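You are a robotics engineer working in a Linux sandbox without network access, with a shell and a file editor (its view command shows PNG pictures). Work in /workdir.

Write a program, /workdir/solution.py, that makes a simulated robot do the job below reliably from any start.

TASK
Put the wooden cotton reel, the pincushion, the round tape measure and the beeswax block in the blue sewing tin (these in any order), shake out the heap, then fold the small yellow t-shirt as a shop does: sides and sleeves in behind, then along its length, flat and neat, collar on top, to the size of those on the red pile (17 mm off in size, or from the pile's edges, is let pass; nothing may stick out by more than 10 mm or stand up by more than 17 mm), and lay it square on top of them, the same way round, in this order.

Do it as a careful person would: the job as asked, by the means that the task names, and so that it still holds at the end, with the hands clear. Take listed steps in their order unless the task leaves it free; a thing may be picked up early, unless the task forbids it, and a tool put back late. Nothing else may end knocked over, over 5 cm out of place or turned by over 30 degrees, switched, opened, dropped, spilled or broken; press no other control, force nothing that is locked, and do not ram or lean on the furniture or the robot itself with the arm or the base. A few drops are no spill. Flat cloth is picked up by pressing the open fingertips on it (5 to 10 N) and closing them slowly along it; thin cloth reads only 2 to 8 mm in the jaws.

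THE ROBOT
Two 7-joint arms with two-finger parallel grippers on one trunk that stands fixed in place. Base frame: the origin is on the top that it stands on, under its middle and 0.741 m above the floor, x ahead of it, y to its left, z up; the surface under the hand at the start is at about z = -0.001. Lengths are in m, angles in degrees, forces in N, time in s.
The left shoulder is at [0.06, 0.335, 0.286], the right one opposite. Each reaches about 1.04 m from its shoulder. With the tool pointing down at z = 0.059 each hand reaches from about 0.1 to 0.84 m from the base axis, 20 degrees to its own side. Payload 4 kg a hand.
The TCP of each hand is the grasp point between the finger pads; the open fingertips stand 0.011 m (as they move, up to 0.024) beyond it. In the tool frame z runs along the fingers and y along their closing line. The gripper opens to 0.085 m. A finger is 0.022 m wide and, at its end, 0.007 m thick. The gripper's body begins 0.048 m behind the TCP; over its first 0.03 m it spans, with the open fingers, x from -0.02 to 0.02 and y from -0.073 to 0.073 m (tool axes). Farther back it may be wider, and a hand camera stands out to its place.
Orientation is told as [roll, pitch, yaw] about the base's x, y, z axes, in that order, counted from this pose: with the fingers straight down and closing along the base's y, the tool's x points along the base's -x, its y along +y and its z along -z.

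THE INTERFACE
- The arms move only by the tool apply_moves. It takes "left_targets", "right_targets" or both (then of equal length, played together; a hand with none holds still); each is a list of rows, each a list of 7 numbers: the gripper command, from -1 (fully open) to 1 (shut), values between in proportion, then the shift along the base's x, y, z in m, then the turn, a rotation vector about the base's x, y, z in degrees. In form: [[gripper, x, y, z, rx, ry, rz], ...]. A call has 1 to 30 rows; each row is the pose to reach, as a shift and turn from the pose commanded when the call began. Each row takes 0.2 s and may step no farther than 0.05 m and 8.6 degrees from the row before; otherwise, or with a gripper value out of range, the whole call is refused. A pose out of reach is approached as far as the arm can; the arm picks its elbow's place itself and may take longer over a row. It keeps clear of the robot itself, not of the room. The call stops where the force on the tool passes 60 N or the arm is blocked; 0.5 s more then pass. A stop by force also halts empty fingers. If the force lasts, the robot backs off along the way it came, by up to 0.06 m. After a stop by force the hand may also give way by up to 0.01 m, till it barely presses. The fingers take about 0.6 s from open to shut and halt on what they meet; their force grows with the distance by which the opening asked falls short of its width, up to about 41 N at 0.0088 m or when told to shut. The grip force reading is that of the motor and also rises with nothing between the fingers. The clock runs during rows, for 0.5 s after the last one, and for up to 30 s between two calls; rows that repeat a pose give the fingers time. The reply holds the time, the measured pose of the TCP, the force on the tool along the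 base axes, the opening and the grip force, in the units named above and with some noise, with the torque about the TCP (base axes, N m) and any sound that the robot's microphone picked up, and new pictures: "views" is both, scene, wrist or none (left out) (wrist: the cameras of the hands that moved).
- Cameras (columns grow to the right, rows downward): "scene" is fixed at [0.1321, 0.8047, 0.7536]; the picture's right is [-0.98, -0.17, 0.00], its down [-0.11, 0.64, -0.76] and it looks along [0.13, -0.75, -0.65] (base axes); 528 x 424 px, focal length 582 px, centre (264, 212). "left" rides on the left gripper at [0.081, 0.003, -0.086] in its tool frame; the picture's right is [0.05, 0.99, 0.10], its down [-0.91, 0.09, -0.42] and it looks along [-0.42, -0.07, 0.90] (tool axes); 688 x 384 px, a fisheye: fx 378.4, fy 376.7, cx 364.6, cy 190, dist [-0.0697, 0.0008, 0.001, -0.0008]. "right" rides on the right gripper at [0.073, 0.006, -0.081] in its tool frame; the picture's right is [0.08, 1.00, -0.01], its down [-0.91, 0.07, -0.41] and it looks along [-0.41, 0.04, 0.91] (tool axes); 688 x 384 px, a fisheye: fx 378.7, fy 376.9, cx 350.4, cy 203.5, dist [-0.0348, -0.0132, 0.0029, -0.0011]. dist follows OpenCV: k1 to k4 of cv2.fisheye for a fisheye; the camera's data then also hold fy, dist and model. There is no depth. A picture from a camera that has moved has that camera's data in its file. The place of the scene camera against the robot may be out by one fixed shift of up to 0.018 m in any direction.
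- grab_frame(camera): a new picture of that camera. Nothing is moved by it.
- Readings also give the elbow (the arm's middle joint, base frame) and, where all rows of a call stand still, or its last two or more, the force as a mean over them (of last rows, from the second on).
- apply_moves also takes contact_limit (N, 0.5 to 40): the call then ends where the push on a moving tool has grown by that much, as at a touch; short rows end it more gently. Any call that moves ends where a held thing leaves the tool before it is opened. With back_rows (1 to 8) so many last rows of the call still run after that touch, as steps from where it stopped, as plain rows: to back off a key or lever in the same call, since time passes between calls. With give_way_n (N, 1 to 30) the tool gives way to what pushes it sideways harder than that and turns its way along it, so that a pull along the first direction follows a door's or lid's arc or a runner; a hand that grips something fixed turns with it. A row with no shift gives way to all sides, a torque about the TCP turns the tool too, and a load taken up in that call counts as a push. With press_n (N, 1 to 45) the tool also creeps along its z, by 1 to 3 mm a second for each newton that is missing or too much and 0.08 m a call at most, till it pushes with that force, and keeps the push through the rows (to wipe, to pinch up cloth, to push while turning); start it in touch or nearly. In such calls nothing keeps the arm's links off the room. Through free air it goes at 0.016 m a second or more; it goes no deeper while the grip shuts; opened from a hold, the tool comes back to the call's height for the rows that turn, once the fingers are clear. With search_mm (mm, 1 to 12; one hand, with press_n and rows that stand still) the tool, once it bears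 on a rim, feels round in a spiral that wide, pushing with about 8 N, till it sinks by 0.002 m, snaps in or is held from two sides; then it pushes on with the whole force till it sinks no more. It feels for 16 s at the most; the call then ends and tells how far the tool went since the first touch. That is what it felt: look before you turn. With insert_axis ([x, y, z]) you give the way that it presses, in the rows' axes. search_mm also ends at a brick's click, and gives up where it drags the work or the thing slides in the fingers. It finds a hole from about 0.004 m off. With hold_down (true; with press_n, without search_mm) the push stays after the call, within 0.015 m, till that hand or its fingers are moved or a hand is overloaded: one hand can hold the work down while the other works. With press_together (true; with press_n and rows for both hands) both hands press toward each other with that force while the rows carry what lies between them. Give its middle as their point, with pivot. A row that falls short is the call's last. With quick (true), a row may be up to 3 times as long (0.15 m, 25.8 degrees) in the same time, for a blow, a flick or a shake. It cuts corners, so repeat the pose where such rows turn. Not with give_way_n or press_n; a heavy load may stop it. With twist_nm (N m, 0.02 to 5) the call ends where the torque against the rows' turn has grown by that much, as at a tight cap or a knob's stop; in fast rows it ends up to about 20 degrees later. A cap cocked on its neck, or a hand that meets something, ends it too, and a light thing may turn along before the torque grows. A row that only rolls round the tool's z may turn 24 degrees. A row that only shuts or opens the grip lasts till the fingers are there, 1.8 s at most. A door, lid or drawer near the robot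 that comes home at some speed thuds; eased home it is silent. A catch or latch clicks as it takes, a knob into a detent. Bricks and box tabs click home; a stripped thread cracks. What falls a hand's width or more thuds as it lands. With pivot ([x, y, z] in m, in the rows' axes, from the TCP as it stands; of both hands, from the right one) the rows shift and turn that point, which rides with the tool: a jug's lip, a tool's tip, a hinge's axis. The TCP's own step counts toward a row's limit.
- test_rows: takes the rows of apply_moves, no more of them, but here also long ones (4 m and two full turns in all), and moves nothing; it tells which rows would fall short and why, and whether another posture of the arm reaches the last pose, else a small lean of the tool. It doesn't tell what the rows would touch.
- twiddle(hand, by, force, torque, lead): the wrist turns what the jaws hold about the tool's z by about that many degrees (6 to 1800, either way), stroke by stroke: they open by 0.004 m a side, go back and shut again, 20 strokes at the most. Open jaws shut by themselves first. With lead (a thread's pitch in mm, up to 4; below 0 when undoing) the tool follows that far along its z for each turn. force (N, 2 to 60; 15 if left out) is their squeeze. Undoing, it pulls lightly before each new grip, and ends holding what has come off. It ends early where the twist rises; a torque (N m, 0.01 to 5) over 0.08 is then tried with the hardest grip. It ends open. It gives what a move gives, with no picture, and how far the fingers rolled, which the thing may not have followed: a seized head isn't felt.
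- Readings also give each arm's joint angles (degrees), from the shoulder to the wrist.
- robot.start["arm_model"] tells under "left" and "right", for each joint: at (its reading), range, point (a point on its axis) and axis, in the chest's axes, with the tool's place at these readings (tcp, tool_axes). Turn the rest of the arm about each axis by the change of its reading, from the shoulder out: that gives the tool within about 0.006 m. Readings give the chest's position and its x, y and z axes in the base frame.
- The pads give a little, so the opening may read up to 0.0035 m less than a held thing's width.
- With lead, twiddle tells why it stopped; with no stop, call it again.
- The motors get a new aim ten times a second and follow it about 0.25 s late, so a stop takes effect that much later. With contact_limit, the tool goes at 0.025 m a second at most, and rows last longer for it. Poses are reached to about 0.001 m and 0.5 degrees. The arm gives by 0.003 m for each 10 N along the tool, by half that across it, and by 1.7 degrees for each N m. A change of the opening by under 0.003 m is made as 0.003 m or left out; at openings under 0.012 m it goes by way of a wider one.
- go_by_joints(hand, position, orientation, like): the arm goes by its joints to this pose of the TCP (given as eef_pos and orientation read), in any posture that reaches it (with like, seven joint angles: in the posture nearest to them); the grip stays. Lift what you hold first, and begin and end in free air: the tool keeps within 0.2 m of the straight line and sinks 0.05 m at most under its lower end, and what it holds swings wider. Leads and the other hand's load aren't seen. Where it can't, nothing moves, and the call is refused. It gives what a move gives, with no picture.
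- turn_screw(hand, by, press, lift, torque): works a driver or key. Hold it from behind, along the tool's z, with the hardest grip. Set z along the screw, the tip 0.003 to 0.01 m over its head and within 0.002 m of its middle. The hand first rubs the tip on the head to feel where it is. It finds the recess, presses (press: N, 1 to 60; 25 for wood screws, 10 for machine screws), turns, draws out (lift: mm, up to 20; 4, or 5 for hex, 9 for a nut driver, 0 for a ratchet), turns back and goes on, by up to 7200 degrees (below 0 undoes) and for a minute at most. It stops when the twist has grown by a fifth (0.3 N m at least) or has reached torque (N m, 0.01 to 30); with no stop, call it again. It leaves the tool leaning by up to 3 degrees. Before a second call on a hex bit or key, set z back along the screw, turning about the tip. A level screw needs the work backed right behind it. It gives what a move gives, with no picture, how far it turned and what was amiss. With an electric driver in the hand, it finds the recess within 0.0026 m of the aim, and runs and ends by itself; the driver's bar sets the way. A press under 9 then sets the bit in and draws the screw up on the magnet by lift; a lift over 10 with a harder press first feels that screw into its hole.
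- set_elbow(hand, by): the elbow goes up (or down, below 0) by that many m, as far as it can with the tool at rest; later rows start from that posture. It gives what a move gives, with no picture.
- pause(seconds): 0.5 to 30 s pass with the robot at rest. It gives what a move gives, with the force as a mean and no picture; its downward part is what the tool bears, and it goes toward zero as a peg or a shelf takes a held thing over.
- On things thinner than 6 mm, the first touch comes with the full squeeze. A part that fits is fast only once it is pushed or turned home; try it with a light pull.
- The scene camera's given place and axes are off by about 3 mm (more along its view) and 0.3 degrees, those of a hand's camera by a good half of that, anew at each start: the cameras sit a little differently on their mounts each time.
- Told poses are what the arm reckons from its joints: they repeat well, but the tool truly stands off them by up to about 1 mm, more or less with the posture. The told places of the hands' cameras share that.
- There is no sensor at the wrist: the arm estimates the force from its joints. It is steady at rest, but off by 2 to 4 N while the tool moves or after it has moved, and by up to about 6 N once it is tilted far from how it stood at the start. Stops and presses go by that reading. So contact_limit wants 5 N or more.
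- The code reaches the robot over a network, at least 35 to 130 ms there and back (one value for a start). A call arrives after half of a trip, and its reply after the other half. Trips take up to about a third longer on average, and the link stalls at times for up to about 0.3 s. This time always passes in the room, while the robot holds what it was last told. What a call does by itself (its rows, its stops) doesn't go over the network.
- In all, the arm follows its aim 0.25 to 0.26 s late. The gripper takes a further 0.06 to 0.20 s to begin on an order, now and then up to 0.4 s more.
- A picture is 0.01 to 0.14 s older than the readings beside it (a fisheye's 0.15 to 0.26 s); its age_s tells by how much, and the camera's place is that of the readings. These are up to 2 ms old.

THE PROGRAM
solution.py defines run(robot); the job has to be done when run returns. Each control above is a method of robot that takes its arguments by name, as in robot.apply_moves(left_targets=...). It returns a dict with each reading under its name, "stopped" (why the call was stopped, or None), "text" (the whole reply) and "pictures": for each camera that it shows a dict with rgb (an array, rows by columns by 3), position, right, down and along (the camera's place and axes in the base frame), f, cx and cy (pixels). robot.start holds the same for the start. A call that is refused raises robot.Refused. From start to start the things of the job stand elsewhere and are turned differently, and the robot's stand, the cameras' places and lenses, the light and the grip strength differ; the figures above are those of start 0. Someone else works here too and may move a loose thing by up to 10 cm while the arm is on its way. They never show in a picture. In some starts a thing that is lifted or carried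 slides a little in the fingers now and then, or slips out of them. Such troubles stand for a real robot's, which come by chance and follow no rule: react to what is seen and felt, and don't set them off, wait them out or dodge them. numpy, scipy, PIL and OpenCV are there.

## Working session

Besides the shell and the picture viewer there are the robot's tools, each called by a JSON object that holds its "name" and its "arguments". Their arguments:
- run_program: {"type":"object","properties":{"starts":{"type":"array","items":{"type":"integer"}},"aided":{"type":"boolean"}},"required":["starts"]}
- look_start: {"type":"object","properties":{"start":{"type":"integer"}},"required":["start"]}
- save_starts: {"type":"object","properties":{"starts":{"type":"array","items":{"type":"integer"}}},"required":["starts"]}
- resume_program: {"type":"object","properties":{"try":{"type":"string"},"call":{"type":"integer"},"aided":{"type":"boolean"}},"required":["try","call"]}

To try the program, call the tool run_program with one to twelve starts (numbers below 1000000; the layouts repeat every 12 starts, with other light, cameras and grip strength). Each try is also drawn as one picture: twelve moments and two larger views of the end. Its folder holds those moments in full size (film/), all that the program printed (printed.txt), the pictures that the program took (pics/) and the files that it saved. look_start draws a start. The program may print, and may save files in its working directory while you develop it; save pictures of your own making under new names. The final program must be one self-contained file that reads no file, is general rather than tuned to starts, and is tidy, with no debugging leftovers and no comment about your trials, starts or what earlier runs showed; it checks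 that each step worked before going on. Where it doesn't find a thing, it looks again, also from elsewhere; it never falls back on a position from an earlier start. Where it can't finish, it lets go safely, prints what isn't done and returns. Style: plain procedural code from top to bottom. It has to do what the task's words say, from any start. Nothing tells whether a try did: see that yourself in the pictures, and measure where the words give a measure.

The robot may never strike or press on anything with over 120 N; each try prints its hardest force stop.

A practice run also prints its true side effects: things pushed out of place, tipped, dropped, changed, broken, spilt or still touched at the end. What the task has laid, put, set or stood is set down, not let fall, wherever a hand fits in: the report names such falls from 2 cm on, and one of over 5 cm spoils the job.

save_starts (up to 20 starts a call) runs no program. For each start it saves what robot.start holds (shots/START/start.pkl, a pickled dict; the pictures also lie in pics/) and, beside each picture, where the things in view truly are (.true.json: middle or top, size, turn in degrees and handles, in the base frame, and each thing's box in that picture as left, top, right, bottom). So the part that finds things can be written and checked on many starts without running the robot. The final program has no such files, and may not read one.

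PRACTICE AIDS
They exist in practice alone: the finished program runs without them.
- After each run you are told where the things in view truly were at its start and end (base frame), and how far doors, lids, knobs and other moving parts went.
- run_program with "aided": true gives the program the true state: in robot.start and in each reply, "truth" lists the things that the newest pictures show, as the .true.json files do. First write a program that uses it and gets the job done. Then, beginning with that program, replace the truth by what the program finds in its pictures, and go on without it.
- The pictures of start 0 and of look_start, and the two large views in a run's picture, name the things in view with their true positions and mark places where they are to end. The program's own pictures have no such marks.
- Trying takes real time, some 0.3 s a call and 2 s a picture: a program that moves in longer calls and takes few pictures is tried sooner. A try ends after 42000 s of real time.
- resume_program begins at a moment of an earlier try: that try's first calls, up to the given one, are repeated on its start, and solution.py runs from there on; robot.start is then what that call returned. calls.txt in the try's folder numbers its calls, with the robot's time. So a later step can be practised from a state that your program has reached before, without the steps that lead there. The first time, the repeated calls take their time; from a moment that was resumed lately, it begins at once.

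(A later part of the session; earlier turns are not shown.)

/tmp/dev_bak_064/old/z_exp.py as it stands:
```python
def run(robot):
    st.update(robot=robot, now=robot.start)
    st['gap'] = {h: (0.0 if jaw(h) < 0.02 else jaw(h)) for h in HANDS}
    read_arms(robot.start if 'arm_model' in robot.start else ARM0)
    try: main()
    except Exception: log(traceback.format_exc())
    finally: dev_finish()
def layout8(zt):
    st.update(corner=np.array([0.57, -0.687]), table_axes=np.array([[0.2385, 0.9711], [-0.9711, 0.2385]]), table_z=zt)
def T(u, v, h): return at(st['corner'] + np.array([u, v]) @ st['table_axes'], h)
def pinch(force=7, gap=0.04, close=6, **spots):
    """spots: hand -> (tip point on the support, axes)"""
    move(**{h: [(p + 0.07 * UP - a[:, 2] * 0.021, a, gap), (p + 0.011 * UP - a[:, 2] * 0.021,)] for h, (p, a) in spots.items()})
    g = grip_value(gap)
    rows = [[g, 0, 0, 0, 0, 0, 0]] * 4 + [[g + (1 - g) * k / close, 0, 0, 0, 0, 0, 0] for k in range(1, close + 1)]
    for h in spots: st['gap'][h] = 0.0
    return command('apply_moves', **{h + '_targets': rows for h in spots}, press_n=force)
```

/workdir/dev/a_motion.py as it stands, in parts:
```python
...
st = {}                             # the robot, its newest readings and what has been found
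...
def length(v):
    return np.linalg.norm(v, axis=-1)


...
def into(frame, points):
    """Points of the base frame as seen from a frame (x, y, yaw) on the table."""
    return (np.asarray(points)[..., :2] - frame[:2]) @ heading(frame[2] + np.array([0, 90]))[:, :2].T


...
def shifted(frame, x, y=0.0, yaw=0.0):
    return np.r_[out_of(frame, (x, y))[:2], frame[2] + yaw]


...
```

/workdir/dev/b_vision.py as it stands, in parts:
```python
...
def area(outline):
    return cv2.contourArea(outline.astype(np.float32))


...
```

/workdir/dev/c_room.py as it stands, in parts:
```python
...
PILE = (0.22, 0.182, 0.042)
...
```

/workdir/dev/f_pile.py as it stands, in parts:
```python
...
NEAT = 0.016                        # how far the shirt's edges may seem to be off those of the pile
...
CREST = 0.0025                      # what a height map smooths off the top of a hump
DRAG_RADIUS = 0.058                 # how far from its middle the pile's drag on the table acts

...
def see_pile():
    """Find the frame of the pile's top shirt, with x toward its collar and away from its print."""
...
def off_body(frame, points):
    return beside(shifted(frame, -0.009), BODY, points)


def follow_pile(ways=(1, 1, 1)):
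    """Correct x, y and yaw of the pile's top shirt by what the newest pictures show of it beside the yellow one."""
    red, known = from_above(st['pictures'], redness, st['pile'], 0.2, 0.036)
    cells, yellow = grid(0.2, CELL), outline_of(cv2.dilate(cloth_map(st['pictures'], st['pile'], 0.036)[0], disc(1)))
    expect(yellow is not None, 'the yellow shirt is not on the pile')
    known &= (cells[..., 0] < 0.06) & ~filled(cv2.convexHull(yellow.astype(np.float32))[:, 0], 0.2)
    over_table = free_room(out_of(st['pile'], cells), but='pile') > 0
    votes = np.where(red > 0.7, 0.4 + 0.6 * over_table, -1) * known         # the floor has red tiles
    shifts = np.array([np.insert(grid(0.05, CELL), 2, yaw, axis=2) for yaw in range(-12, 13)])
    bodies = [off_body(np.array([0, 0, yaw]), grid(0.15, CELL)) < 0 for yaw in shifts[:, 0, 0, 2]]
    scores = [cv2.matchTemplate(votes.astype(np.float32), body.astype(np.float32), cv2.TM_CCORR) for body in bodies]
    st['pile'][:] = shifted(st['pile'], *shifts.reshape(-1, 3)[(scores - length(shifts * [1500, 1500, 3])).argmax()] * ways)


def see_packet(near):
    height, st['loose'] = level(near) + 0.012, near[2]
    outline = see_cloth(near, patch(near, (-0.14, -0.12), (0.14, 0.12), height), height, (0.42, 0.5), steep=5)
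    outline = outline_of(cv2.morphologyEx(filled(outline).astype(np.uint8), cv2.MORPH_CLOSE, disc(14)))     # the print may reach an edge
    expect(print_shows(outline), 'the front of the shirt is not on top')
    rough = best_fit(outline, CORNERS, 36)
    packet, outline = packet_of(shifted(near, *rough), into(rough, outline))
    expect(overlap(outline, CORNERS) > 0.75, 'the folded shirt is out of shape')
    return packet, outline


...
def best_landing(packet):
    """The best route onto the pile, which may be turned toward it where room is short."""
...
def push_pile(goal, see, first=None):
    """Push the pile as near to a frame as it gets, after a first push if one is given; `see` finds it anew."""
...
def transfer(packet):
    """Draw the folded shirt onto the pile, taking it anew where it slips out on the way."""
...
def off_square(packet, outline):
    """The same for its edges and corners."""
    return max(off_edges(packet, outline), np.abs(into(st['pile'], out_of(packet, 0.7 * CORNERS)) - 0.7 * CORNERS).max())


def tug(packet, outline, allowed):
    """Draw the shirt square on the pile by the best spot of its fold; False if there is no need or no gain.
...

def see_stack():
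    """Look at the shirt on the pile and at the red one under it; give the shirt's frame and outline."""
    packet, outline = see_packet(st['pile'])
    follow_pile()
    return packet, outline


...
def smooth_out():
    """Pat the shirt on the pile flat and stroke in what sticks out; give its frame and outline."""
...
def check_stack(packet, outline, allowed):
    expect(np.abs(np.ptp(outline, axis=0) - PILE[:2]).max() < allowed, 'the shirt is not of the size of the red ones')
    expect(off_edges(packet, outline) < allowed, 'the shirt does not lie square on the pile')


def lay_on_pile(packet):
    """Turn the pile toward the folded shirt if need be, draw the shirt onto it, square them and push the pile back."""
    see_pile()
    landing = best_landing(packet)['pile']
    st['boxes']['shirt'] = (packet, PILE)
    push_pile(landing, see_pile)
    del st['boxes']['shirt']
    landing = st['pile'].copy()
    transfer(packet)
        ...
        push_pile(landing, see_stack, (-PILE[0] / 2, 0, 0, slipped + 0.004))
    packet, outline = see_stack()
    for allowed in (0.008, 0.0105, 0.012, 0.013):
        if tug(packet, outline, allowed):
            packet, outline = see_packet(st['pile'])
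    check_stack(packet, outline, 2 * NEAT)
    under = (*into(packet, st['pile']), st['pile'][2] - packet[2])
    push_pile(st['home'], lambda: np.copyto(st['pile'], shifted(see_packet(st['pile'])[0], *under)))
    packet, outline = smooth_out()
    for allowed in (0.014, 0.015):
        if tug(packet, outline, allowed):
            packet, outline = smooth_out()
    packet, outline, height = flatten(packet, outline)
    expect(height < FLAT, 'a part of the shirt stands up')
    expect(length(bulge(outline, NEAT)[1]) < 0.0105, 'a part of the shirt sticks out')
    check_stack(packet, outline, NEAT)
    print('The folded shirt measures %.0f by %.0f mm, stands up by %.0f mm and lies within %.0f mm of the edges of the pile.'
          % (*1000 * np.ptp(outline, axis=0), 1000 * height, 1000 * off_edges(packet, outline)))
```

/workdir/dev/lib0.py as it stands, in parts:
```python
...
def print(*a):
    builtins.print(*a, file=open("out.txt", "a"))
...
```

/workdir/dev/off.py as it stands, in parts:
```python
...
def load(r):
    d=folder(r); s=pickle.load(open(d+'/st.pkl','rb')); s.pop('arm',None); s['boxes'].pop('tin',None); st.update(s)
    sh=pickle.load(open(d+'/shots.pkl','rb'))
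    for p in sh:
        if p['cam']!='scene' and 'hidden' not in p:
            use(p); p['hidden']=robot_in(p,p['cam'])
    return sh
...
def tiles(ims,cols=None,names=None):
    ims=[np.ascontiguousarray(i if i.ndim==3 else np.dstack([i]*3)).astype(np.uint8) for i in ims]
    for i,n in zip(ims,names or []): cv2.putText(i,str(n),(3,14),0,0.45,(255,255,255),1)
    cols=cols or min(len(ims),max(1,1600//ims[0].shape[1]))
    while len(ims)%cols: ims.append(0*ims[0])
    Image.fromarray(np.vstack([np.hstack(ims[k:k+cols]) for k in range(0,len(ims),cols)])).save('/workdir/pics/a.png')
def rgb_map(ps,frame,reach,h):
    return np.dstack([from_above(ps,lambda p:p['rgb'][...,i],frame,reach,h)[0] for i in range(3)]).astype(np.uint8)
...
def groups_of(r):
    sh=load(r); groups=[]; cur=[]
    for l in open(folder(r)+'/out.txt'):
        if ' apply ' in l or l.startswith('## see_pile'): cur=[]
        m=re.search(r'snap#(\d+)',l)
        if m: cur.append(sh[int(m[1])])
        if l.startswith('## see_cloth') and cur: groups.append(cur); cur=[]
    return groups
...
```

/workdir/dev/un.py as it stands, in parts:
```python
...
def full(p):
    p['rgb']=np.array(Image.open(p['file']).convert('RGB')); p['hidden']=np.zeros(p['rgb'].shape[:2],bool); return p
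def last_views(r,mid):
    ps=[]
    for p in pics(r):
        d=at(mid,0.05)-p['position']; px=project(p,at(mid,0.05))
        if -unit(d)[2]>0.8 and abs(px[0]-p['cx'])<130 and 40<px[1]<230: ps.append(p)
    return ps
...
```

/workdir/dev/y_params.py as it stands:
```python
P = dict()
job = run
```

```bash
cd /workdir; ls runs/05[2-6]*/shots.pkl | wc -l; ls runs/055_start120; python3 - <<'E'
exec(open('/workdir/dev/off.py').read())
sh=load('055.120'); print(len(sh),sh[-1].keys(), st.keys()); print(sh[-8]['truth'])
E
tail -60 runs/055_start120/out.txt | cut -c1-170 | head -40; cat dev/d_things.py
```

```text
38
calls.txt
film
film.png
out.txt
pics
printed.txt
shots.pkl
solution.py
st.pkl
51 dict_keys(['position', 'right', 'down', 'along', 'f', 'cx', 'cy', 'fy', 'dist', 'model', 'age_s', 'rgb', 'cam', 'tag', 'call', 'truth', 'gap', 'reading', 'hidden', 'group', 'mid', 'level']) dict_keys(['arm', 'boxes', 'table_z', 'left undone', 'gap', 'camera', 'table', 'tin', 'board', 'pile', 'things', 'home', 'tin home', 'place', 'across', 'pictures', 'cloth', 'route', 'loose'])
[{'name': 'wooden cotton reel', 'centre': [0.492, 0.75, 0.018], 'size': [0.032, 0.032, 0.042], 'yaw': 172.0, 'tilt': 0, 'foot_top_z': [-0.003, 0.039]}, {'name': 'blue sewing tin inside', 'top': [0.461, 0.704, -0.003], 'size': [0.13, 0.16], 'yaw': 101.0}, {'name': 'pincushion', 'centre': [0.424, 0.732, 0.017], 'size': [0.048, 0.048, 0.04], 'yaw': 13.0, 'tilt': 0, 'foot_top_z': [-0.003, 0.037]}, {'name': 'round tape measure', 'centre': [0.44, 0.675, 0.006], 'size': [0.05, 0.05, 0.018], 'yaw': 1.0, 'tilt': 0, 'foot_top_z': [-0.003, 0.015]}, {'name': 'beeswax block', 'centre': [0.5, 0.679, 0.007], 'size': [0.045, 0.028, 0.02], 'yaw': 101.0, 'tilt': 0, 'foot_top_z': [-0.003, 0.017]}, {'name': 'small yellow t-shirt',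 'centre': [0.074, 0.527, 0.046], 'corners': [[0.201, 0.589, 0.042], [-0.005, 0.623, 0.04], [-0.026, 0.466, 0.043], [0.164, 0.43, 0.049]], 'top_z': 0.069, 'own_corners': [[0.182, 0.523, 0.044], [0.172, 0.507, 0.044], [0.057, 0.493, 0.047], [0.082, 0.476, 0.047]], 'lies_open': 0.25, 'neck': [0.176, 0.507, 0.046]}, {'name': 'dark willow basket', 'centre': [0.402, -0.233, 0.03], 'size': [0.3, 0.23, 0.075], 'yaw': 14.0, 'tilt': 0, 'foot_top_z': [-0.007, 0.068]}, {'name': 'folded red t-shirt', 'centre': [0.08, 0.527, 0.024], 'size': [0.189, 0.229, 0.021], 'yaw': -99.0, 'tilt': 0, 'foot_top_z': [0.013, 0.034]}, {'name': 'mending board', 'centre': [0.397, 0.194, -0.002], 'size': [0.29, 0.19, 0.011], 'yaw': -86.0, 'tilt': 0, 'foot_top_z': [-0.007, 0.004]}, {'name': 'folded red t-shirt', 'centre': [0.08, 0.523, 0.003], 'size': [0.189, 0.229, 0.021], 'yaw': -101.0, 'tilt': 0, 'foot_top_z': [-0.01, 0.015]}]
[218] apply 62s t 606.6 +3.1 | l [0.043 0.535 0.161] lean 8 gap 0.0245 F [-0.1, 0.1, -1.4] q [-91, 3, 2, 130, 2, 55, 10]
[219] go_by 5s t 612.8 +6.2 | l [0.052 0.59  0.16 ] lean 8 gap 0.0245 F [-0.6, -0.3, -1.5] q [-100, 6, 2, 127, -10, 50, 117]
[220] apply 51s t 616.0 +3.2 | l [0.051 0.589 0.162] lean 16 gap 0.0245 F [0.0, -0.8, -1.9] q [-109, 9, 1, 126, -17, 55, 129]
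[221] go_by 6s t 623.5 +7.5 | l [0.074 0.474 0.159] lean 25 gap 0.0245 F [0.6, -0.1, -0.1] q [-84, 11, 0, 128, 1, 66, 2]
[222] apply 63s t 626.6 +3.1 | l [0.073 0.474 0.164] lean 25 gap 0.0245 F [0.4, -0.7, -1.1] q [-83, 10, 0, 128, 1, 67, 1]
[223] go_by 1s t 628.0 +1.4 | l [0.081 0.53  0.16 ] lean 16 gap 0.0245 F [0.8, -0.6, -1.1] q [-83, 10, 1, 125, 0, 62, 1]
[224] apply 54s t 631.2 +3.2 | l [0.082 0.528 0.162] lean 15 gap 0.0245 F [1.2, 0.1, -1.3] q [-81, 8, 3, 126, 0, 62, 2]
[225] go_by 5s t 637.5 +6.3 | l [0.089 0.585 0.159] lean 8 gap 0.0245 F [-0.1, -0.9, -0.1] q [-94, 5, 0, 129, -10, 49, 109]
[226] apply 54s t 640.6 +3.1 | l [0.088 0.584 0.163] lean 16 gap 0.0245 F [-0.3, 0.6, -1.2] q [-109, 7, -6, 128, -18, 53, 123]
[227] go_by 6s t 648.0 +7.4 | l [0.112 0.469 0.159] lean 25 gap 0.0245 F [0.7, 0.9, -0.6] q [-77, 11, -1, 128, -3, 66, -4]
[228] apply 62s t 651.1 +3.1 | l [0.111 0.469 0.164] lean 25 gap 0.0245 F [1.3, 0.1, -0.8] q [-72, 10, 4, 128, -3, 67, -4]
[229] go_by 1s t 652.9 +1.8 | l [0.119 0.524 0.159] lean 8 gap 0.0245 F [0.5, -1.5, -1.5] q [-71, 3, 4, 131, -2, 54, -6]
[230] apply 46s t 656.0 +3.1 | l [0.119 0.523 0.161] lean 8 gap 0.0245 F [0.0, -0.2, -2.6] q [-71, 2, 4, 131, -1, 55, -6]
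[231] go_by 4s t 660.5 +4.5 | l [0.127 0.579 0.159] lean 8 gap 0.0245 F [0.9, -1.1, -1.2] q [-68, 5, -2, 128, 10, 50, 67]
[232] apply 46s t 663.7 +3.2 | l [0.127 0.579 0.163] lean 16 gap 0.0245 F [0.5, -0.2, -2.2] q [-57, 8, -1, 126, 18, 54, 52]
[233] go_by 3s t 668.0 +4.3 | l [0.149 0.463 0.16 ] lean 16 gap 0.0245 F [0.5, 0.5, -1.3] q [-57, 3, 10, 132, -6, 60, -12]
[234] apply 50s t 671.1 +3.1 | l [0.148 0.464 0.164] lean 25 gap 0.0245 F [0.5, 0.3, -1.1] q [-58, 11, 12, 127, -8, 67, -7]
[235] go_by 3s t 674.4 +3.3 | l [0.157 0.518 0.16 ] lean 16 gap 0.0245 F [0.4, -0.9, -1.1] q [-46, 5, -3, 130, 15, 56, 42]
[236] apply 42s t 677.8 +3.4 | l [0.156 0.519 0.163] lean 16 gap 0.0245 F [0.6, -0.8, -0.5] q [-46, 5, -2, 130, 15, 56, 42]
[237] go_by 1s t 679.5 +1.7 | l [0.164 0.575 0.159] lean 8 gap 0.0245 F [0.8, -0.9, -0.6] q [-55, 7, 4, 126, 9, 51, 60]
[238] apply 43s t 682.7 +3.2 | l [0.164 0.573 0.162] lean 8 gap 0.0245 F [0.1, -0.3, -1.9] q [-58, 6, 0, 126, 9, 51, 60]
[239] go_by 3s t 685.8 +3.1 | l [0.069 0.482 0.372] lean 15 gap 0.0245 F [-1.4, 1.2, -1.6] q [-111, -32, 2, 113, -11, 91, 40]
[240] snap#43 left  top 0.069 open 0.25 own [[0.182, 0.523, 0.044], [0.172, 0.507, 0.044], [0.057, 0.493, 0.047], [0.082, 0.476, 0.047]] neck [0.176, 0.507, 0.046]
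[241] go_by 5s t 691.9 +6.1 | l [-0.042  0.404  0.291] lean 15 gap 0.0245 F [-0.9, 0.9, 0.1] q [-150, -14, 5, 119, -4, 89, 145]
[242] snap#44 left  top 0.069 open 0.25 own [[0.182, 0.523, 0.044], [0.172, 0.507, 0.044], [0.057, 0.493, 0.047], [0.082, 0.476, 0.047]] neck [0.176, 0.507, 0.046]
## see_cloth call 242 
## overlap 0.85
## see_packet call 242 (array([0.001, 0.003]), 0, array([0.218, 0.166]))
## bulge call 242 (array([-0.11 ,  0.014]), array([0.004, 0.   ]))
## bulge call 242 (array([-0.11 ,  0.014]), array([0.004, 0.   ]))
## bulge call 242 (array([-0.11 ,  0.014]), array([0.004, 0.   ]))
## smooth_out call 242 
## bulge call 242 (array([-0.11 ,  0.014]), array([0.004, 0.   ]))
## lay_on_pile call 242 
[243] go_by 5s t 697.6 +5.7 | l [0.381 0.689 0.148] lean 0 gap 0.0245 F [-0.2, 0.7, -0.8] q [-49, 31, -1, 91, 1, 58, 127]
[244] snap#45 left  top 0.069 open 0.25 own [[0.182, 0.523, 0.044], [0.172, 0.507, 0.044], [0.057, 0.493, 0.047], [0.082, 0.476, 0.047]] neck [0.176, 0.507, 0.046]
[245] go_by 1s t 699.0 +1.4 | l [0.38  0.686 0.149] lean 0 gap 0.0245 F [-0.4, 0.8, -1.3] q [-49, 30, -1, 92, 1, 58, 127]
[246] apply 1s t 700.0 +1.0 | l [0.38  0.686 0.064] lean 0 gap 0.0245 F [-0.2, -0.6, 0.0] q [-49, 38, -2, 97, 1, 45, 126]
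[247] apply 3s t 703.0 +3.0 | l [0.379 0.686 0.003] lean 0 gap 0.0245 F [0.7, -0.7, -0.1] q [-49, 44, -2, 100, 2, 36, 126]
[248] apply 2s t 704.1 +1.1 | l [0.379 0.685 0.003] lean 0 gap 0.0029 F [0.7, -0.6, 0.2] q [-49, 44, -2, 100, 2, 36, 126]


# ---------------------------------------------------------------- the tin and the small things

SLOTS = {'pincushion': (-0.031, 0.031), 'tape measure': (-0.03, -0.031), 'reel': (0.037, 0.033), 'beeswax': (0.037, -0.03)}


def in_tin(frame):
    return beside(st['tin'], TIN, frame) < -0.01


def locate(pictures, name, near, reach, but=(), least=SURE):
    """The frame of a thing that stands on the table, on the board or in the tin; None if it is not seen."""
    frame, score = find(pictures, name, near, reach, level(near), but)
    frame, score = find(pictures, name, frame, 0.012, level(frame) + (TIN_FLOOR if name != 'tin' and in_tin(frame) else 0), but)
    return frame if score > least else None


def place_tin(pictures, near, reach):
    """Note where the pictures show the tin; False if they don't."""
    frame = locate(pictures, 'tin', near, reach)
    if frame is not None:
        st['tin'] = np.r_[frame[:2], st['tin'][2] + wrap(frame[2] - st['tin'][2], 180)]
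    return frame is not None


def see_tin(near):
    """Look at the tin, searching more widely if need be, and give the pictures."""
    for reach, heights in ((0.14, (0.36, 0.42)), (0.3, (0.45, 0.55)), (0.6, (0.55, 0.62))):
        pictures = view(patch(near, (-reach, -0.8 * reach), (reach, 0.8 * reach), 0.02), heights, enough=0.9)
        if place_tin(pictures, near, reach + 0.06):
            return pictures
    raise Failed('the tin is not to be seen')


def see_things():
    """Find the board, the tin and the four small things anew."""
    pictures, st['things'] = see_tin(st['board']), {}
    frame, score = find(pictures, 'board', st['board'], 0.11)
    if score > SURE:
        st['board'] = frame
    for reach, least in ((0.24, SURE), (0.3, SURE), (0.5, SURE), (0.2, LIKELY)):
        for name in (name for name in reversed(SIZES) if name not in st['things']):
            frame = locate(pictures, name, st['board'], reach, [(frame, SIZES[other]) for other, frame in st['things'].items()], least)
            if frame is not None:
                st['things'][name] = frame
        if len(st['things']) == len(SIZES):
            return
        pictures = view(patch(st['board'], (-reach, -reach), (reach, reach), 0.02), (0.45, 0.55), most=3)
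    raise Failed('not to be seen: ' + ', '.join(name for name in SIZES if name not in st['things']))


def finger_room(name, closing, gap):
    """How near the open fingers come to the tin and to the other things."""
    fingers = out_of(np.r_[st['things'][name][:2], closing], [(x * (gap / 2 + 0.006), y) for x in (-1, 1) for y in (-0.007, 0.007)])
    gaps = [beside(st['tin'], TIN, fingers) - 0.003]
    gaps += [length(fingers[:, :2] - frame[:2]) - SIZES[other][0] / 2 for other, frame in st['things'].items() if other != name]
    return np.min(gaps) - 0.007


def plan_lift(start, end, closings, lift, lean=0):
    """A plan to go down to one place and over to another, with the closing line's bearing at each."""
    first, second = (tool(closing + 90, lean, closing + 90) for closing in closings)
    top = max(start[2], end[2]) + lift
    path = [(start + 0.145 * UP, first, 16), (start + 0.06 * UP, first, 8), (start, first, 0), (np.r_[start[:2], top], first, 0),
            (np.r_[end[:2], top], second, 0), (end, second, 0)]
    return dearer(cheapest(plan_either_way({hand: path}, st['gap'][hand]) for hand in HANDS), abs(lean))


def take_over(best, gap, least):
    """Grip, carry and set down as planned, unless the jaws hold less than `least`."""
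    begin(best)
    (hand, path), = best['path'].items()
    if move({hand: [(*path[1], gap)]}) and move({hand: [path[2]]}, contact_limit=10):
        move({hand: [(None, None, 0.0)]})
        if jaw(hand) > least and move({hand: path[3:-1]}, pace=0.02) and jaw(hand) > least:
            move({hand: path[-1:]}, contact_limit=8)
    move({hand: [(None, None, gap)]})
    carry({hand: [(pose(hand)[0] + up * UP, pose(hand)[1], slack) for up, slack in ((0.06, 8), (0.14, 25))]})


def choose_grip(name, misses):
    """The closing line's bearing and the opening that leave the fingers most room; another one after each miss."""
    yaw, (long, wide, _) = st['things'][name][2], SIZES[name]
    grips = [(yaw + 90, wide + 0.014), (yaw, long + 0.012)]
    if long == wide:
        grips = [(st['tin'][2] + angle, wide + 0.014) for angle in sorted(range(-75, 91, 15), key=abs)]
    return sorted(grips, key=lambda grip: -min(finger_room(name, *grip), 0.008))[misses % len(grips)]


def plan_into_tin(name, closing):
    frame, high = st['things'][name], SIZES[name][2]
    slots = out_of(st['tin'], np.array([(1, 1), (1, -1), (-1, 1), (-1, -1)]) * SLOTS[name], level(st['tin']) + TIN_FLOOR)
    slot = max(slots, key=lambda slot: min([0.055] + [length(slot[:2] - other[:2]) for other in st['things'].values() if in_tin(other)]))
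    above = (0.002 if high < 0.03 else 0.006) * UP
    return plan_lift(at(frame, level(frame)) + above, slot + above, (closing, closing + wrap(st['tin'][2] - closing, 180)), 0.048)


def put_in_tin(name, closing, gap):
    """Go above a thing, see whether it is still there, and carry it to a free quarter of the tin."""
    best = plan_into_tin(name, closing)
    begin(best)
    frame = locate([look(*best['path'])], name, st['things'][name], 0.012, least=LIKELY)
    if frame is not None:
        st['things'][name] = frame
        take_over(plan_into_tin(name, closing), gap, 0.01)


def fill_tin():
    tried = []
    for _ in range(16):
        see_things()
        outside = [name for name in SIZES if not in_tin(st['things'][name])]
        if not outside:
            return
        name = min(outside, key=tried.count)
        put_in_tin(name, *choose_grip(name, tried.count(name)))
        tried.append(name)
    raise Failed('not in the tin: ' + ', '.join(outside))


def plan_tin(start, goal):
    """A plan to carry the tin by one of its short walls."""
    walls = [[out_of(frame, (end * (TIN[0] / 2 + 0.001), 0), level(frame) + 0.011) for frame in (start, goal)] for end in (1, -1)]
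    return cheapest((cheapest(plan_lift(*wall, (start[2], goal[2]), 0.018, lean) for wall in walls) for lean in (0, 18, -18)), 30)


def move_tin(goal):
    st['boxes'].pop('tin', None)
    for _ in range(5):
        best = plan_tin(st['tin'], goal)
        begin(best)
        if place_tin([look(*best['path'])], st['tin'], 0.015):
            take_over(plan_tin(st['tin'], goal), 0.024, -1)
            st['tin'] = min(st['tin'], goal, key=lambda frame: length(into(frame, pose(*best['path'])[0])))
        see_tin(st['tin'])
        if length(st['tin'][:2] - goal[:2]) < 0.015 and abs(st['tin'][2] - goal[2]) < 10:
            st['boxes']['tin'] = (st['tin'], (*TIN[:2], level(st['tin']) + TIN_FULL))
            return
    raise Failed('the tin does not get to its place')
```

```bash
cd /workdir; cat > /tmp/fp.py <<'E'
exec(open('/workdir/dev/off.py').read())
src=open('/workdir/dev/f_pile.py').read(); src=src[src.index('def follow_pile'):src.index('def see_packet')]
exec(src.rstrip()+"\n    return np.max(scores)-scores[12][25,25], (np.maximum(votes,0)*(off_body(np.zeros(3),cells)>0.008)*over_table).sum()\n")
rows=[]
for d in sorted(glob.glob('/workdir/runs/05[2-6]*/shots.pkl')):
    r=d.split('/')[-2].replace('_start','.')
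    try: gs=groups_of(r)
    except Exception as e: print(r,e); continue
    for ps in gs:
        tr=ps[-1]['truth'] or []
        reds=[x for x in tr if 'red t' in x['name'] and x['centre'][2]-st['table_z']>0.022]; ye=[x for x in tr if 'yellow' in x['name']]
        if not reds or not ye or length(np.array(reds[0]['centre'][:2])-ye[0]['centre'][:2])>0.03 or length(ps[0]['position'][:2]-reds[0]['centre'][:2])>0.3: continue
        true=np.r_[reds[0]['centre'][:2],reds[0]['yaw']+90]
        st['pile']=true.copy(); st['pictures']=ps; st['boxes'].pop('shirt',None)
        g=follow_pile()
        rows.append(np.r_[float(r.replace('.','')),ps[-1]['call'],1000*into(true,st['pile']),st['pile'][2]-true[2],g])
R=np.array(rows); print(len(R)); print(np.percentile(R[:,2:],[0,5,25,50,75,95,100],axis=0)); print(R[np.argsort(-R[:,5])[:12]]); print(R[np.argsort(-R[:,6])[:12]])
E
python3 /tmp/fp.py
```

```text
243
[[ -14.    -6.    -6.     0.     0. ]
 [  -2.    -4.    -2.     0.     0. ]
 [   0.    -2.     0.     1.     0. ]
 [   0.     0.     0.    16.     4. ]
 [   4.     0.     0.    44.5  172. ]
 [   9.8    4.     3.   107.8 1340.2]
 [  16.     8.     4.   269.  1637. ]]
[[56135.   214.   -10.     0.     0.   269.    76.]
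 [56140.   229.     8.    -4.     3.   174.     0.]
 [ 5254.   211.    -6.    -2.     0.   164.   184.]
 [56133.   361.    16.    -2.     2.   163.     0.]
 [56133.   299.    -6.     0.     1.   140.     0.]
 [ 5250.   279.   -14.     2.     1.   134.   319.]
 [ 5249.   288.     4.     4.    -1.   125.  1324.]
 [ 5257.   213.     2.    -6.    -3.   123.  1520.]
 [56141.   395.     4.    -4.    -5.   116.  1628.]
 [56141.   398.     8.    -4.    -4.   115.  1291.]
 [56140.   241.    12.    -4.     0.   110.     0.]
 [56140.   346.    14.     2.     4.   109.     0.]]
[[56141.   280.     4.    -6.    -2.    44.  1637.]
 [56141.   395.     4.    -4.    -5.   116.  1628.]
 [56141.   228.     2.    -6.    -2.    51.  1623.]
 [56141.   264.     2.    -6.    -2.    44.  1614.]
 [ 5257.   251.     0.    -6.    -2.    59.  1585.]
 [56141.   361.     0.     0.    -1.    15.  1556.]
 [56141.   288.     0.     0.     0.     1.  1536.]
 [56141.   272.     0.     0.     0.     0.  1533.]
 [ 5257.   213.     2.    -6.    -3.   123.  1520.]
 [ 5257.   217.     0.    -4.     0.    38.  1494.]
 [ 5249.   308.    10.     2.    -2.    89.  1448.]
 [ 5449.    12.    -4.     2.     3.   108.  1364.]]
```

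```bash
cd /workdir; cat > /tmp/s6.py <<'E'
exec(open('/workdir/dev/un.py').read())
ims=[];names=[]
for k,(x,y,z,yaw) in {2010:(0.167,0.534,0.004,10.6),2011:(-0.11,0.144,-0.002,49),2004:(0.08,0.524,0.005,-9.2)}.items():
    st['table_z']=z-0.0055; fr=np.array([x,y,yaw]); ps=last_views(f'064.{k}',fr)
    CELL=0.001
    for p in ps[-5:]:
        im=rgb_map([full(p)],fr,0.15,0.052); c=(len(im)-1)//2; cv2.rectangle(im,(c-91,c-110),(c+91,c+110),(255,255,255),1); ims.append(im[::-1,::-1]); names.append(f"{k}:{p['n']}")
tiles(ims,5,names)
E
python3 /tmp/s6.py; cat runs/064_start20{04,10,11}/printed.txt; cat dev/embed.py dev/r.sh dev/b.sh; sed -n 275,300p runs/064_start2005/calls.txt
```

```text
Trouble with folding the shirt onto the pile: the cloth left a hand
The folded shirt measures 228 by 181 mm, stands up by 16 mm and lies within 8 mm of the edges of the pile.
Done.
The folded shirt measures 221 by 193 mm, stands up by 12 mm and lies within 5 mm of the edges of the pile.
Done.
The folded shirt measures 232 by 197 mm, stands up by 14 mm and lies within 12 mm of the edges of the pile.
Done.
"""embed.py RUN.START[:call]...: python text that restores st at a resumed moment, keyed by the robot's time"""
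import pickle,sys,glob,numpy as np
out={}
for a in sys.argv[1:]:
    r,_,c=a.partition(':'); d='/workdir/runs/'+r.replace('.','_start')
    s=pickle.load(open(d+'/st.pkl','rb')); calls=open(d+'/calls.txt').read().strip().split('\n')
    t=float(calls[int(c)-1 if c else -1].split()[1])
    out[t]={k:s[k] for k in ('table','table_z','boxes','pile','board','tin','place','across','home','tin home') if k in s}; out[t]['name']=a
print('def restore():\n    from numpy import array\n    S = '+repr(out).replace('\n',' ')+"\n    st.update(S[min(S, key=lambda t: abs(t - st['now']['t']))]); st['boxes']['pile'] = (st['pile'], PILE); mind_lamp(st['table_z']); st['left undone'] = []; log('## resumed', st['name'])")
#!/bin/bash
cd /workdir; python3 dev/mk.py dev/a_motion.py dev/b_vision.py dev/c_room.py dev/d_things.py dev/e_cloth.py dev/f_pile.py dev/g_job.py dev/y_params.py dev/z_dev.py dev/z_exp.py dev/e.py; date
#!/bin/bash
cd /workdir; python3 dev/mk.py dev/a_motion.py dev/b_vision.py dev/c_room.py dev/d_things.py dev/e_cloth.py dev/f_pile.py dev/g_job.py dev/y_params.py dev/z_dev.py dev/z_exp.py dev/e_dry.py dev/e.py
export OMP_NUM_THREADS=1
[ $# -gt 0 ] && printf '%s\n' "$@" | xargs -P 2 -I{} sh -c 'python3 dev/fake.py $(echo {} | tr , " ") >/dev/null'
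for s in "$@"; do f=/tmp/dry${s%%,*}/out.txt; echo -n "$s: "; grep -oE " t [0-9.]+" $f | tail -1 | tr '\n' ' '; grep -E "^cost|^[A-Za-z]*Error|^Failed|Trouble|Not done|line .* in " $f | sed 's/|.*//; s/ *File.*py", line [0-9]* *, in//' | tr '\n' ';' | cut -c1-420; echo; done
275 744.4 s go_by_joints
276 744.5 s grab_frame
277 748.8 s go_by_joints
278 748.9 s grab_frame
279 756.1 s go_by_joints
280 759.7 s apply_moves
281 761.1 s go_by_joints
282 764.3 s apply_moves
283 768.9 s go_by_joints
284 772.0 s apply_moves
285 776.4 s go_by_joints
286 780.2 s apply_moves
287 781.6 s go_by_joints
288 784.9 s apply_moves
289 789.5 s go_by_joints
290 792.7 s apply_moves
291 797.8 s go_by_joints
292 801.4 s apply_moves
293 805.0 s go_by_joints
294 808.6 s apply_moves
295 810.4 s go_by_joints
296 813.6 s apply_moves
297 818.7 s go_by_joints
298 822.4 s apply_moves
299 826.7 s go_by_joints
300 829.9 s apply_moves
```

View /workdir/pics/a.png

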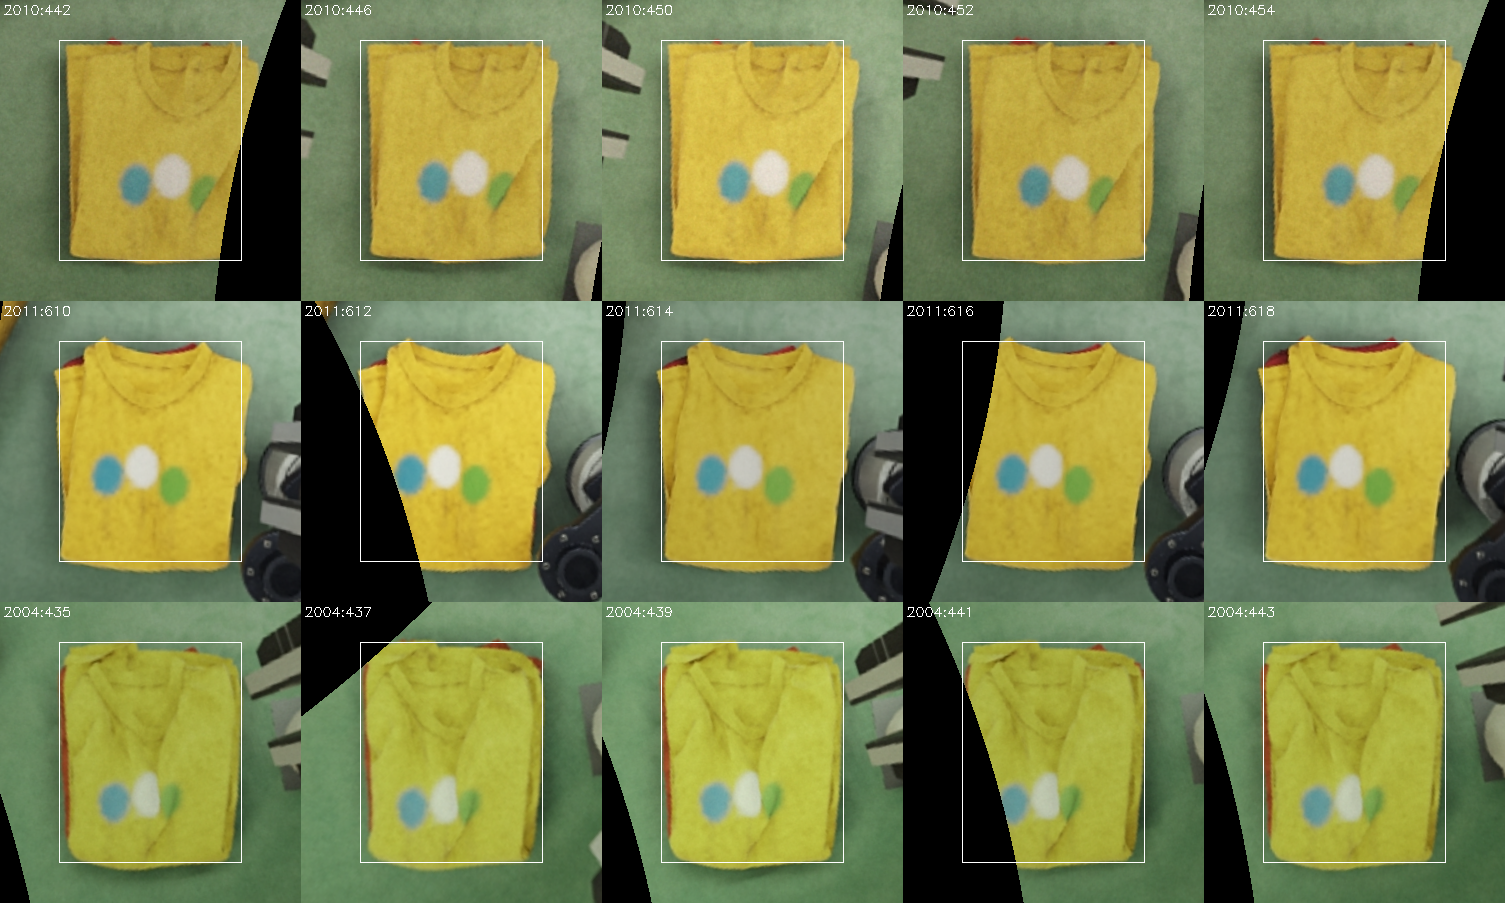

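```bash
cd /workdir; python3 - <<'E'
f='/workdir/dev/f_pile.py'; s=open(f).read()
def rep(a,b,n=1):
    global s
    assert s.count(a)==n,(a,s.count(a)); s=s.replace(a,b)
rep('''DRAG_RADIUS = 0.058 ''','''TELLING = 0.001                     # the area of red in a wrong place which tells that the covered pile has moved
DRAG_RADIUS = 0.058 ''')
rep('''def follow_pile(ways=(1, 1, 1)):
    """Correct x, y and yaw of the pile's top shirt by what the newest pictures show of it beside the yellow one."""''',
'''def follow_pile(ways=(1, 1, 1), least=0.0):
    """Correct x, y and yaw of the pile's top shirt by what shows of it beside the yellow one, if that explains the least area."""''')
rep('''    st['pile'][:] = shifted(st['pile'], *shifts.reshape(-1, 3)[(scores - length(shifts * [1500, 1500, 3])).argmax()] * ways)
''','''    scores -= length(shifts * [1500, 1500, 3]) + shifts.any(-1) * least / CELL ** 2
    st['pile'][:] = shifted(st['pile'], *shifts.reshape(-1, 3)[scores.argmax()] * ways)
''')
rep('''    scores = [cv2.matchTemplate(votes.astype(np.float32), body.astype(np.float32), cv2.TM_CCORR) for body in bodies]''',
'''    scores = np.array([cv2.matchTemplate(votes.astype(np.float32), body.astype(np.float32), cv2.TM_CCORR) for body in bodies])''')
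rep('''def see_stack():''','''def see_stack(least=0.0):''')
rep('''    follow_pile()
    return packet, outline''','''    follow_pile(least=least)
    return packet, outline''')
rep('''    packet, outline = see_packet(st['pile'])
    for spring in''','''    packet, outline = see_stack(TELLING)
    for spring in''')
rep('''            packet, outline = see_packet(st['pile'])
    return packet, outline''','''            packet, outline = see_stack(TELLING)
    return packet, outline''')
rep('''            packet, outline = see_packet(st['pile'])
            spot, height''','''            packet, outline = see_stack(TELLING)
            spot, height''')
a=s.index('def lay_on_pile'); b=s.index("    packet, outline = smooth_out()\n    for allowed in (0.014")
s=s[:a]+'''def push_stack(packet, goal, first=None):
    """Push the pile with the shirt on it, which tells where the red one is as long as that doesn't show."""
    under = (*into(packet, st['pile']), st['pile'][2] - packet[2])

    def see():
        st['pile'][:] = shifted(see_packet(st['pile'])[0], *under)
        follow_pile(least=TELLING)

    push_pile(goal, see, first)


def square_up(landing):
    """Draw the shirt square on the pile and push that back wherever it is dragged along; give the shirt's frame."""
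    packet, outline = see_stack()
    for allowed, play, least in ((0.008, 0.012, 0), (0.0105, 0.025, TELLING), (0.012, 0.025, TELLING), (0.013, 0.025, TELLING)):
        slipped = -into(landing, st['pile'])[0]
        if slipped > play and off_square(packet, outline) > allowed:
            push_stack(packet, landing, (-PILE[0] / 2, 0, 0, slipped + 0.004))
            packet, outline = see_stack(least)
        if tug(packet, outline, allowed):
            packet, outline = see_stack(TELLING)
    check_stack(packet, outline, 2 * NEAT)
    return packet


def lay_on_pile(packet):
    """Turn the pile toward the folded shirt if need be, draw the shirt onto it, square them and push the pile back."""
    see_pile()
    landing = best_landing(packet)['pile']
    st['boxes']['shirt'] = (packet, PILE)
    push_pile(landing, see_pile)
    del st['boxes']['shirt']
    landing = st['pile'].copy()
    transfer(packet)
    push_stack(square_up(landing), st['home'])
'''+s[b:]
open(f,'w').write(s)
E
grep grab_frame runs/064_start2005/calls.txt | sed -n '46,52p'; cat dev/e_main.py; cat dev/mk.py; grep -n "see_stack\|follow_pile\|lay_on_pile" dev/z_dev.py dev/e_dry.py dev/y_params.py dev/z_exp.py; cat dev/e_dry.py; python3 dev/embed.py 055.121
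```

```text
228 629.1 s grab_frame
230 632.4 s grab_frame
236 653.8 s grab_frame
237 654.2 s grab_frame
247 672.2 s grab_frame
257 689.7 s grab_frame
264 713.5 s grab_frame
def main():
    try: job(st['robot'])
    finally: finish_measure()
_attempt = attempt
def attempt(what, step, times): return _attempt(what, step, min(times, 5))
_draw0 = draw
def draw(best, spot, looks=0):
    log('## tug', into(st['pile'], next(iter(best['path'].values()))[2][0]), np.array(spot)); return _draw0(best, spot, looks)
traced('survey', lambda r: (st['table'], st['table_z'])); traced('fill_tin'); traced('see_pile', lambda r: st['pile']); traced('choose_place', lambda r: (into(st['table'], st['place']), st['place'][2] - st['table'][2] + 90, into(st['place'], st['across'])))
traced('move_tin', lambda r: st['tin']); traced('spread'); traced('see_packet', lambda r: (into(st['pile'], r[0]), round(wrap(r[0][2] - st['pile'][2])), np.ptp(r[1], axis=0))); traced('follow_pile', lambda r: (st['pile'], into(st['home'], st['pile']), round(st['pile'][2] - st['home'][2]))); traced('push', lambda r: (into(st['home'], st['pile']), round(st['pile'][2] - st['home'][2]))); traced('next_push', lambda r: r); traced('see_stack', lambda r: (into(st['pile'], r[0]), round(wrap(r[0][2] - st['pile'][2])), np.ptp(r[1], axis=0))); traced('lay_on_pile')
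traced('best_landing', lambda r: (st.update(route=r['frames']), round(r['cost']), round(r['pile'][2] - st['home'][2])))
traced('see_cloth'); traced('see_things', lambda r: np.array(list(st['things'].values())).ravel())
traced('bulge', lambda r: r); traced('smooth_out')
_stroke = stroke
def stroke(*a, **k):
    n = DEV['n']; _stroke(*a, **k)
    if n == DEV['n']: log('cost no stroke', a[1], a[2])
import sys,pickle,glob,json,numpy as np,os
keys={}
if os.path.exists('dev/keys.pkl'): keys=pickle.load(open('dev/keys.pkl','rb'))
for f in glob.glob('shots/*/start.pkl'):
    n=int(f.split('/')[1])
    if n in [v[0] for v in keys.values()]: continue
    s=pickle.load(open(f,'rb'))
    zt=[t['foot_top_z'][0] for c in ('scene','left','right') for t in json.load(open(f'shots/{n}/pics/000_{c}.true.json'))['things'] if t['name']=='mending board'][0]
    keys[tuple(s['left_eef_pos'][:2])]=(n,zt)
pickle.dump(keys,open('dev/keys.pkl','wb'))
L=pickle.load(open('dev/layouts.pkl','rb'))
lay={i:([float(x) for x in B]+[float(a+90)],{k:(t['centre'][:2]+[t['yaw']],t['size'][:2]+[t['foot_top_z'][1]-T['mending board']['foot_top_z'][0]]) for k,t in T.items() if k in('mending board','blue sewing tin','dark willow basket','wicker basket','folded red t-shirt')}) for i,(a,B,u,v,T) in L.items()}
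src=''.join(open(f).read() for f in sys.argv[1:])
src+=f"\nKEYS={keys!r}\nLAY={lay!r}\ndef which():\n    p=np.array(st['robot'].start['left_eef_pos'][:2]); return KEYS[min(KEYS,key=lambda k:np.abs(p-k).sum())]\n"
s=pickle.load(open('shots/0/start.pkl','rb'))
src+=f"ARM0={ {k:s[k] for k in ('arm_model','chest position')}!r}\n"
open('solution.py','w').write(src); compile(src,'s','exec')
dev/e_dry.py:9:    def follow_pile(ways=0): st['pile'][:] = shifted(st['pile'], P.pop('drawn', 0))
if 'DRY' in globals():
    SEEN = pickle.load(open('/workdir/dev/seen.pkl', 'rb'))
    def survey():
        n, zt = which(); st.update(SEEN[n % 12]); mind_lamp(-0.011); [view(patch(st['table'], (a, 0.1), (a + 0.675, 0.68), 0.04), heights=(0.45, 0.55, 0.62), most=2, enough=0.88) for a in (0.05, 0.725)]; feel_table(); st['table_z'] = {31: -0.01, 23: -0.01}.get(n, zt); mind_lamp(st['table_z'])
    def see_things(): see_tin(st['board']); st['things'] = {}
    def fill_tin(): see_things()
    def see_tin(near): st['tin'] = near if near is not st['board'] else st['tin']; view(patch(near, (-0.14, -0.11), (0.14, 0.11), 0.02), (0.36, 0.42), enough=0.9)
    def place_tin(*a): return True
    def follow_pile(ways=0): st['pile'][:] = shifted(st['pile'], P.pop('drawn', 0))
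    P['drawn'] = -0.025
    def see_pile(): view(patch(st['pile'], (-0.14, -0.12), (0.14, 0.12), PILE[2]), (0.4, 0.48), steep=4)
    FAKE = dict(take_tail=[np.array([[-50, 50], [-50, -50], [60, 0]]) / 1000], lay_across=[ACROSS], spread=[OPEN], fold=[np.clip(OPEN, [-1, -0.092], 1), np.clip(OPEN, [-1, -0.092], [1, 0.092])], see_packet=[CORNERS * [0.9, 1], CORNERS, CORNERS])
    OFFS = [0, (0.036, 0.012, 4), (0, 0, 0)]; _draw = draw
    def draw(*a, **k): r = _draw(*a, **k); DEV['draws'] = DEV.get('draws', 0) + 1; return r
    BULGES = [((0.08, -0.1), (0, 0.012)), ((-0.12, 0), (0.009, 0))]
    def bulge(o, k=0): return np.array(BULGES.pop() if BULGES and DEV.get('draws') else np.zeros((2, 2)))
    def print_shows(o): return len(FAKE['see_packet']) < 3
    def see_cloth(frame, points, height=0.004, heights=(0.42, 0.52, 0.6), rounds=3, steep=1):
        who = traceback.extract_stack()[-3].name
        o = into(frame, out_of(np.r_[st['heap'], st['table'][2] - 65], [(0.125, 0), (0, 0.08), (-0.09, 0.04), (-0.09, -0.04), (0, -0.08)]))
        if FAKE.get(who): o = FAKE[who].pop(0)
        elif who == 'see_packet': o = into(frame, out_of(shifted(st['pile'], *OFFS[min(DEV.get('draws', 0), 2)]), CORNERS))
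        view(points, heights, enough=0.95, steep=steep); st['cloth'] = filled(o).astype(np.uint8); return outline_of(filled(o))
    def cloth_map(pictures, frame, height): return filled(np.array([[-50, 50], [-50, -50], [60, 0]]) / 1000).astype(np.uint8), None
    HUMPS = [0.005, 0.015, 0.015]
    def relief(pictures, frame, reach, heights): c = grid(reach, CELL); return 0.06 + HUMPS.pop() * (length(c - [0.08, 0.07 * (-1) ** len(HUMPS)]) < 0.015), length(c) < 1
def restore():
    from numpy import array
    S = {887.6: {'table': array([ 0.74752931, -0.42128   , 91.5       ]), 'table_z': np.float64(-0.008400000000000001), 'boxes': {'one basket': (array([ 0.38901858, -0.20359264, 12.54271211]), (0.3, 0.23, 0.085)), 'other basket': (array([ 0.40469282,  0.73270163, 25.        ]), (0.3, 0.23, 0.085)), 'pile': (array([1.08551826e-01, 5.38873849e-01, 3.52956712e+02]), (0.22, 0.182, 0.042)), 'tin': (array([ 0.48713816,  0.03303237, 18.16359681]), (0.17, 0.14, 0.056999999999999995))}, 'pile': array([1.08551826e-01, 5.38873849e-01, 3.52956712e+02]), 'board': array([  0.46657918,   0.10995719, 107.03350254]), 'tin': array([ 0.49132454,  0.0358067 , 17.45728789]), 'place': array([ 0.3751124 ,  0.23919759, 11.5       ]), 'across': array([ 0.44243439,  0.24268954, 11.5       ]), 'home': array([1.12596531e-01, 5.35010635e-01, 3.53053332e+02]), 'tin home': array([ 0.49161729,  0.03726494, 17.45728789]), 'name': '055.121'}}
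    st.update(S[min(S, key=lambda t: abs(t - st['now']['t']))]); st['boxes']['pile'] = (st['pile'], PILE); mind_lamp(st['table_z']); st['left undone'] = []; log('## resumed', st['name'])
```

```bash
cd /workdir; sed -i 's/def follow_pile(ways=0):/def follow_pile(ways=0, least=0):/' dev/e_dry.py; mv shots/2015 /tmp/shots_2015; cp dev/e_main.py dev/e.py; timeout 560 dev/b.sh 0 1 2 3 4 5 6 7 8 9 10 11; sed -n 1,200p dev/z_dev.py | grep -n "def \|job" 
```

```text
0:  t 728.9 
1:  t 821.5 
2:  t 730.4 
3:  t 861.9 
4:  t 770.5 
5:  t 728.0 
6:  t 742.6 
7:  t 929.1 
8:  t 788.8 
9:  t 760.4 
10:  t 666.3 
11:  t 957.5 
7:def log(*a):
9:def keep():
12:def command(name, **arguments):
23:def snap(*cams, tag=''):
32:def look(hand):
35:def view(points, *args, **options):
39:def dev_finish():
43:def run(robot):
51:def why(best):
```

```bash
cd /workdir; sed -n 1,50p dev/z_dev.py; cat dev/y_params.py | head -30; grep -n "def " dev/z_exp.py
```

```text
# ======== development harness
import builtins, pickle, time, traceback
np.set_printoptions(precision=3, suppress=True, linewidth=200)
DEV = dict(n=0, shots=[], log=[], t0=time.time(), cpu=time.process_time())
def log(*a):
    with open('out.txt', 'a') as f: builtins.print(*a, file=f)
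def keep():
    DEV.setdefault('states', {})[DEV['n']] = pickle.dumps({k: v for k, v in st.items() if k not in ('robot', 'now', 'arm')})
_command = command
def command(name, **arguments):
    t = time.time(); t0 = st['now']['t']; cpu = time.process_time() - DEV['cpu']
    r = _command(name, **arguments)
    DEV['n'] += 1; DEV['cpu'] = time.process_time()
    hands = [h for h in HANDS if h + '_targets' in arguments or arguments.get('hand') == h]
    s = f"[{DEV['n']}] {name[:5]} {time.time()-t:.0f}s t {r['t']} +{r['t']-t0:.1f}" + (f' cpu {cpu:.1f}' if cpu > 0.5 else '')
    for h in hands: s += f" | {h[0]} {pose(h)[0]} lean {np.degrees(np.arccos(min(1,-pose(h)[1][2,2]))):.0f} gap {r[h+'_finger_gap']} F {r[h+'_ft_force']} q {[round(x) for x in r[h+'_joint angles']]}"
    log(s)
    for l in r['text'].split('\n'):
        if l and not l.startswith(('t:', 'left_', 'right_', 'chest', 'left joints allow', 'right joints allow', 'truth', 'hardest', 'stops so')): log('    !!', l[:200])
    return r
def snap(*cams, tag=''):
    for c in cams:
        r = st['robot'].grab_frame(camera=c)
        DEV['n'] += 1
        DEV['shots'].append(dict(r['pictures'][c], cam=c, hand=c, tag=tag, call=DEV['n'], truth=r.get('truth'), gap=dict(st['gap']), reading={k: v for k, v in st['now'].items() if k not in ('pictures', 'text', 'truth')}))
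        tr = [x for x in r.get('truth') or [] if 'yellow' in x['name']]
        if tr: DEV['shirt'] = tr[0]
        log(f"[{DEV['n']}] snap#{len(DEV['shots'])-1} {c} {tag}", *[f"top {x['top_z']} open {x['lies_open']} own {x['own_corners']} neck {x['neck']}" for x in tr[:1] if c == cams[-1]])
    return DEV['shots'][-1]
def look(hand):
    p = snap(hand); p['hidden'] = robot_in(p, hand); return p
_view = view
def view(points, *args, **options):
    ps = _view(points, *args, **options)
    for p in ps: p.update(group=DEV['n'], mid=points.mean(0), level=max(0.008, points[0, 2] - st['table_z']))
    return ps
def dev_finish():
    pickle.dump(DEV['shots'], open('shots.pkl', 'wb'))
    pickle.dump({k: v for k, v in st.items() if k not in ('robot', 'now')}, open('st.pkl', 'wb'))
    log('real total', round(time.time() - DEV['t0']))
def run(robot):
    st.update(robot=robot, now=robot.start, boxes={})
    st['gap'] = {h: (0.0 if jaw(h) < 0.02 else jaw(h)) for h in HANDS}
    read_arms(robot.start if 'arm_model' in robot.start else ARM0)
    read_cameras(robot.start if robot.start['t'] == 0 else {'pictures': {h: snap(h) for h in HANDS}})
    try: main()
    except Exception: log(traceback.format_exc())
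    finally: dev_finish()
P = dict()
job = run
1:def layout(i, zt):
6:def T(u, v, h=0): return out_of(st['table'], (u, v), h)
7:def go(hand, p, axes, slack=0):
9:def own(i):
11:def true_things(frame=None):
19:def observe(target, balls):
28:def measure(pile, hand='left', top=0.06):
37:def traced(name, show=lambda r: ''):
39:    def g(*a, **k):
43:def begin(best):
48:def overlap(a, b):
52:def finish_measure():
```

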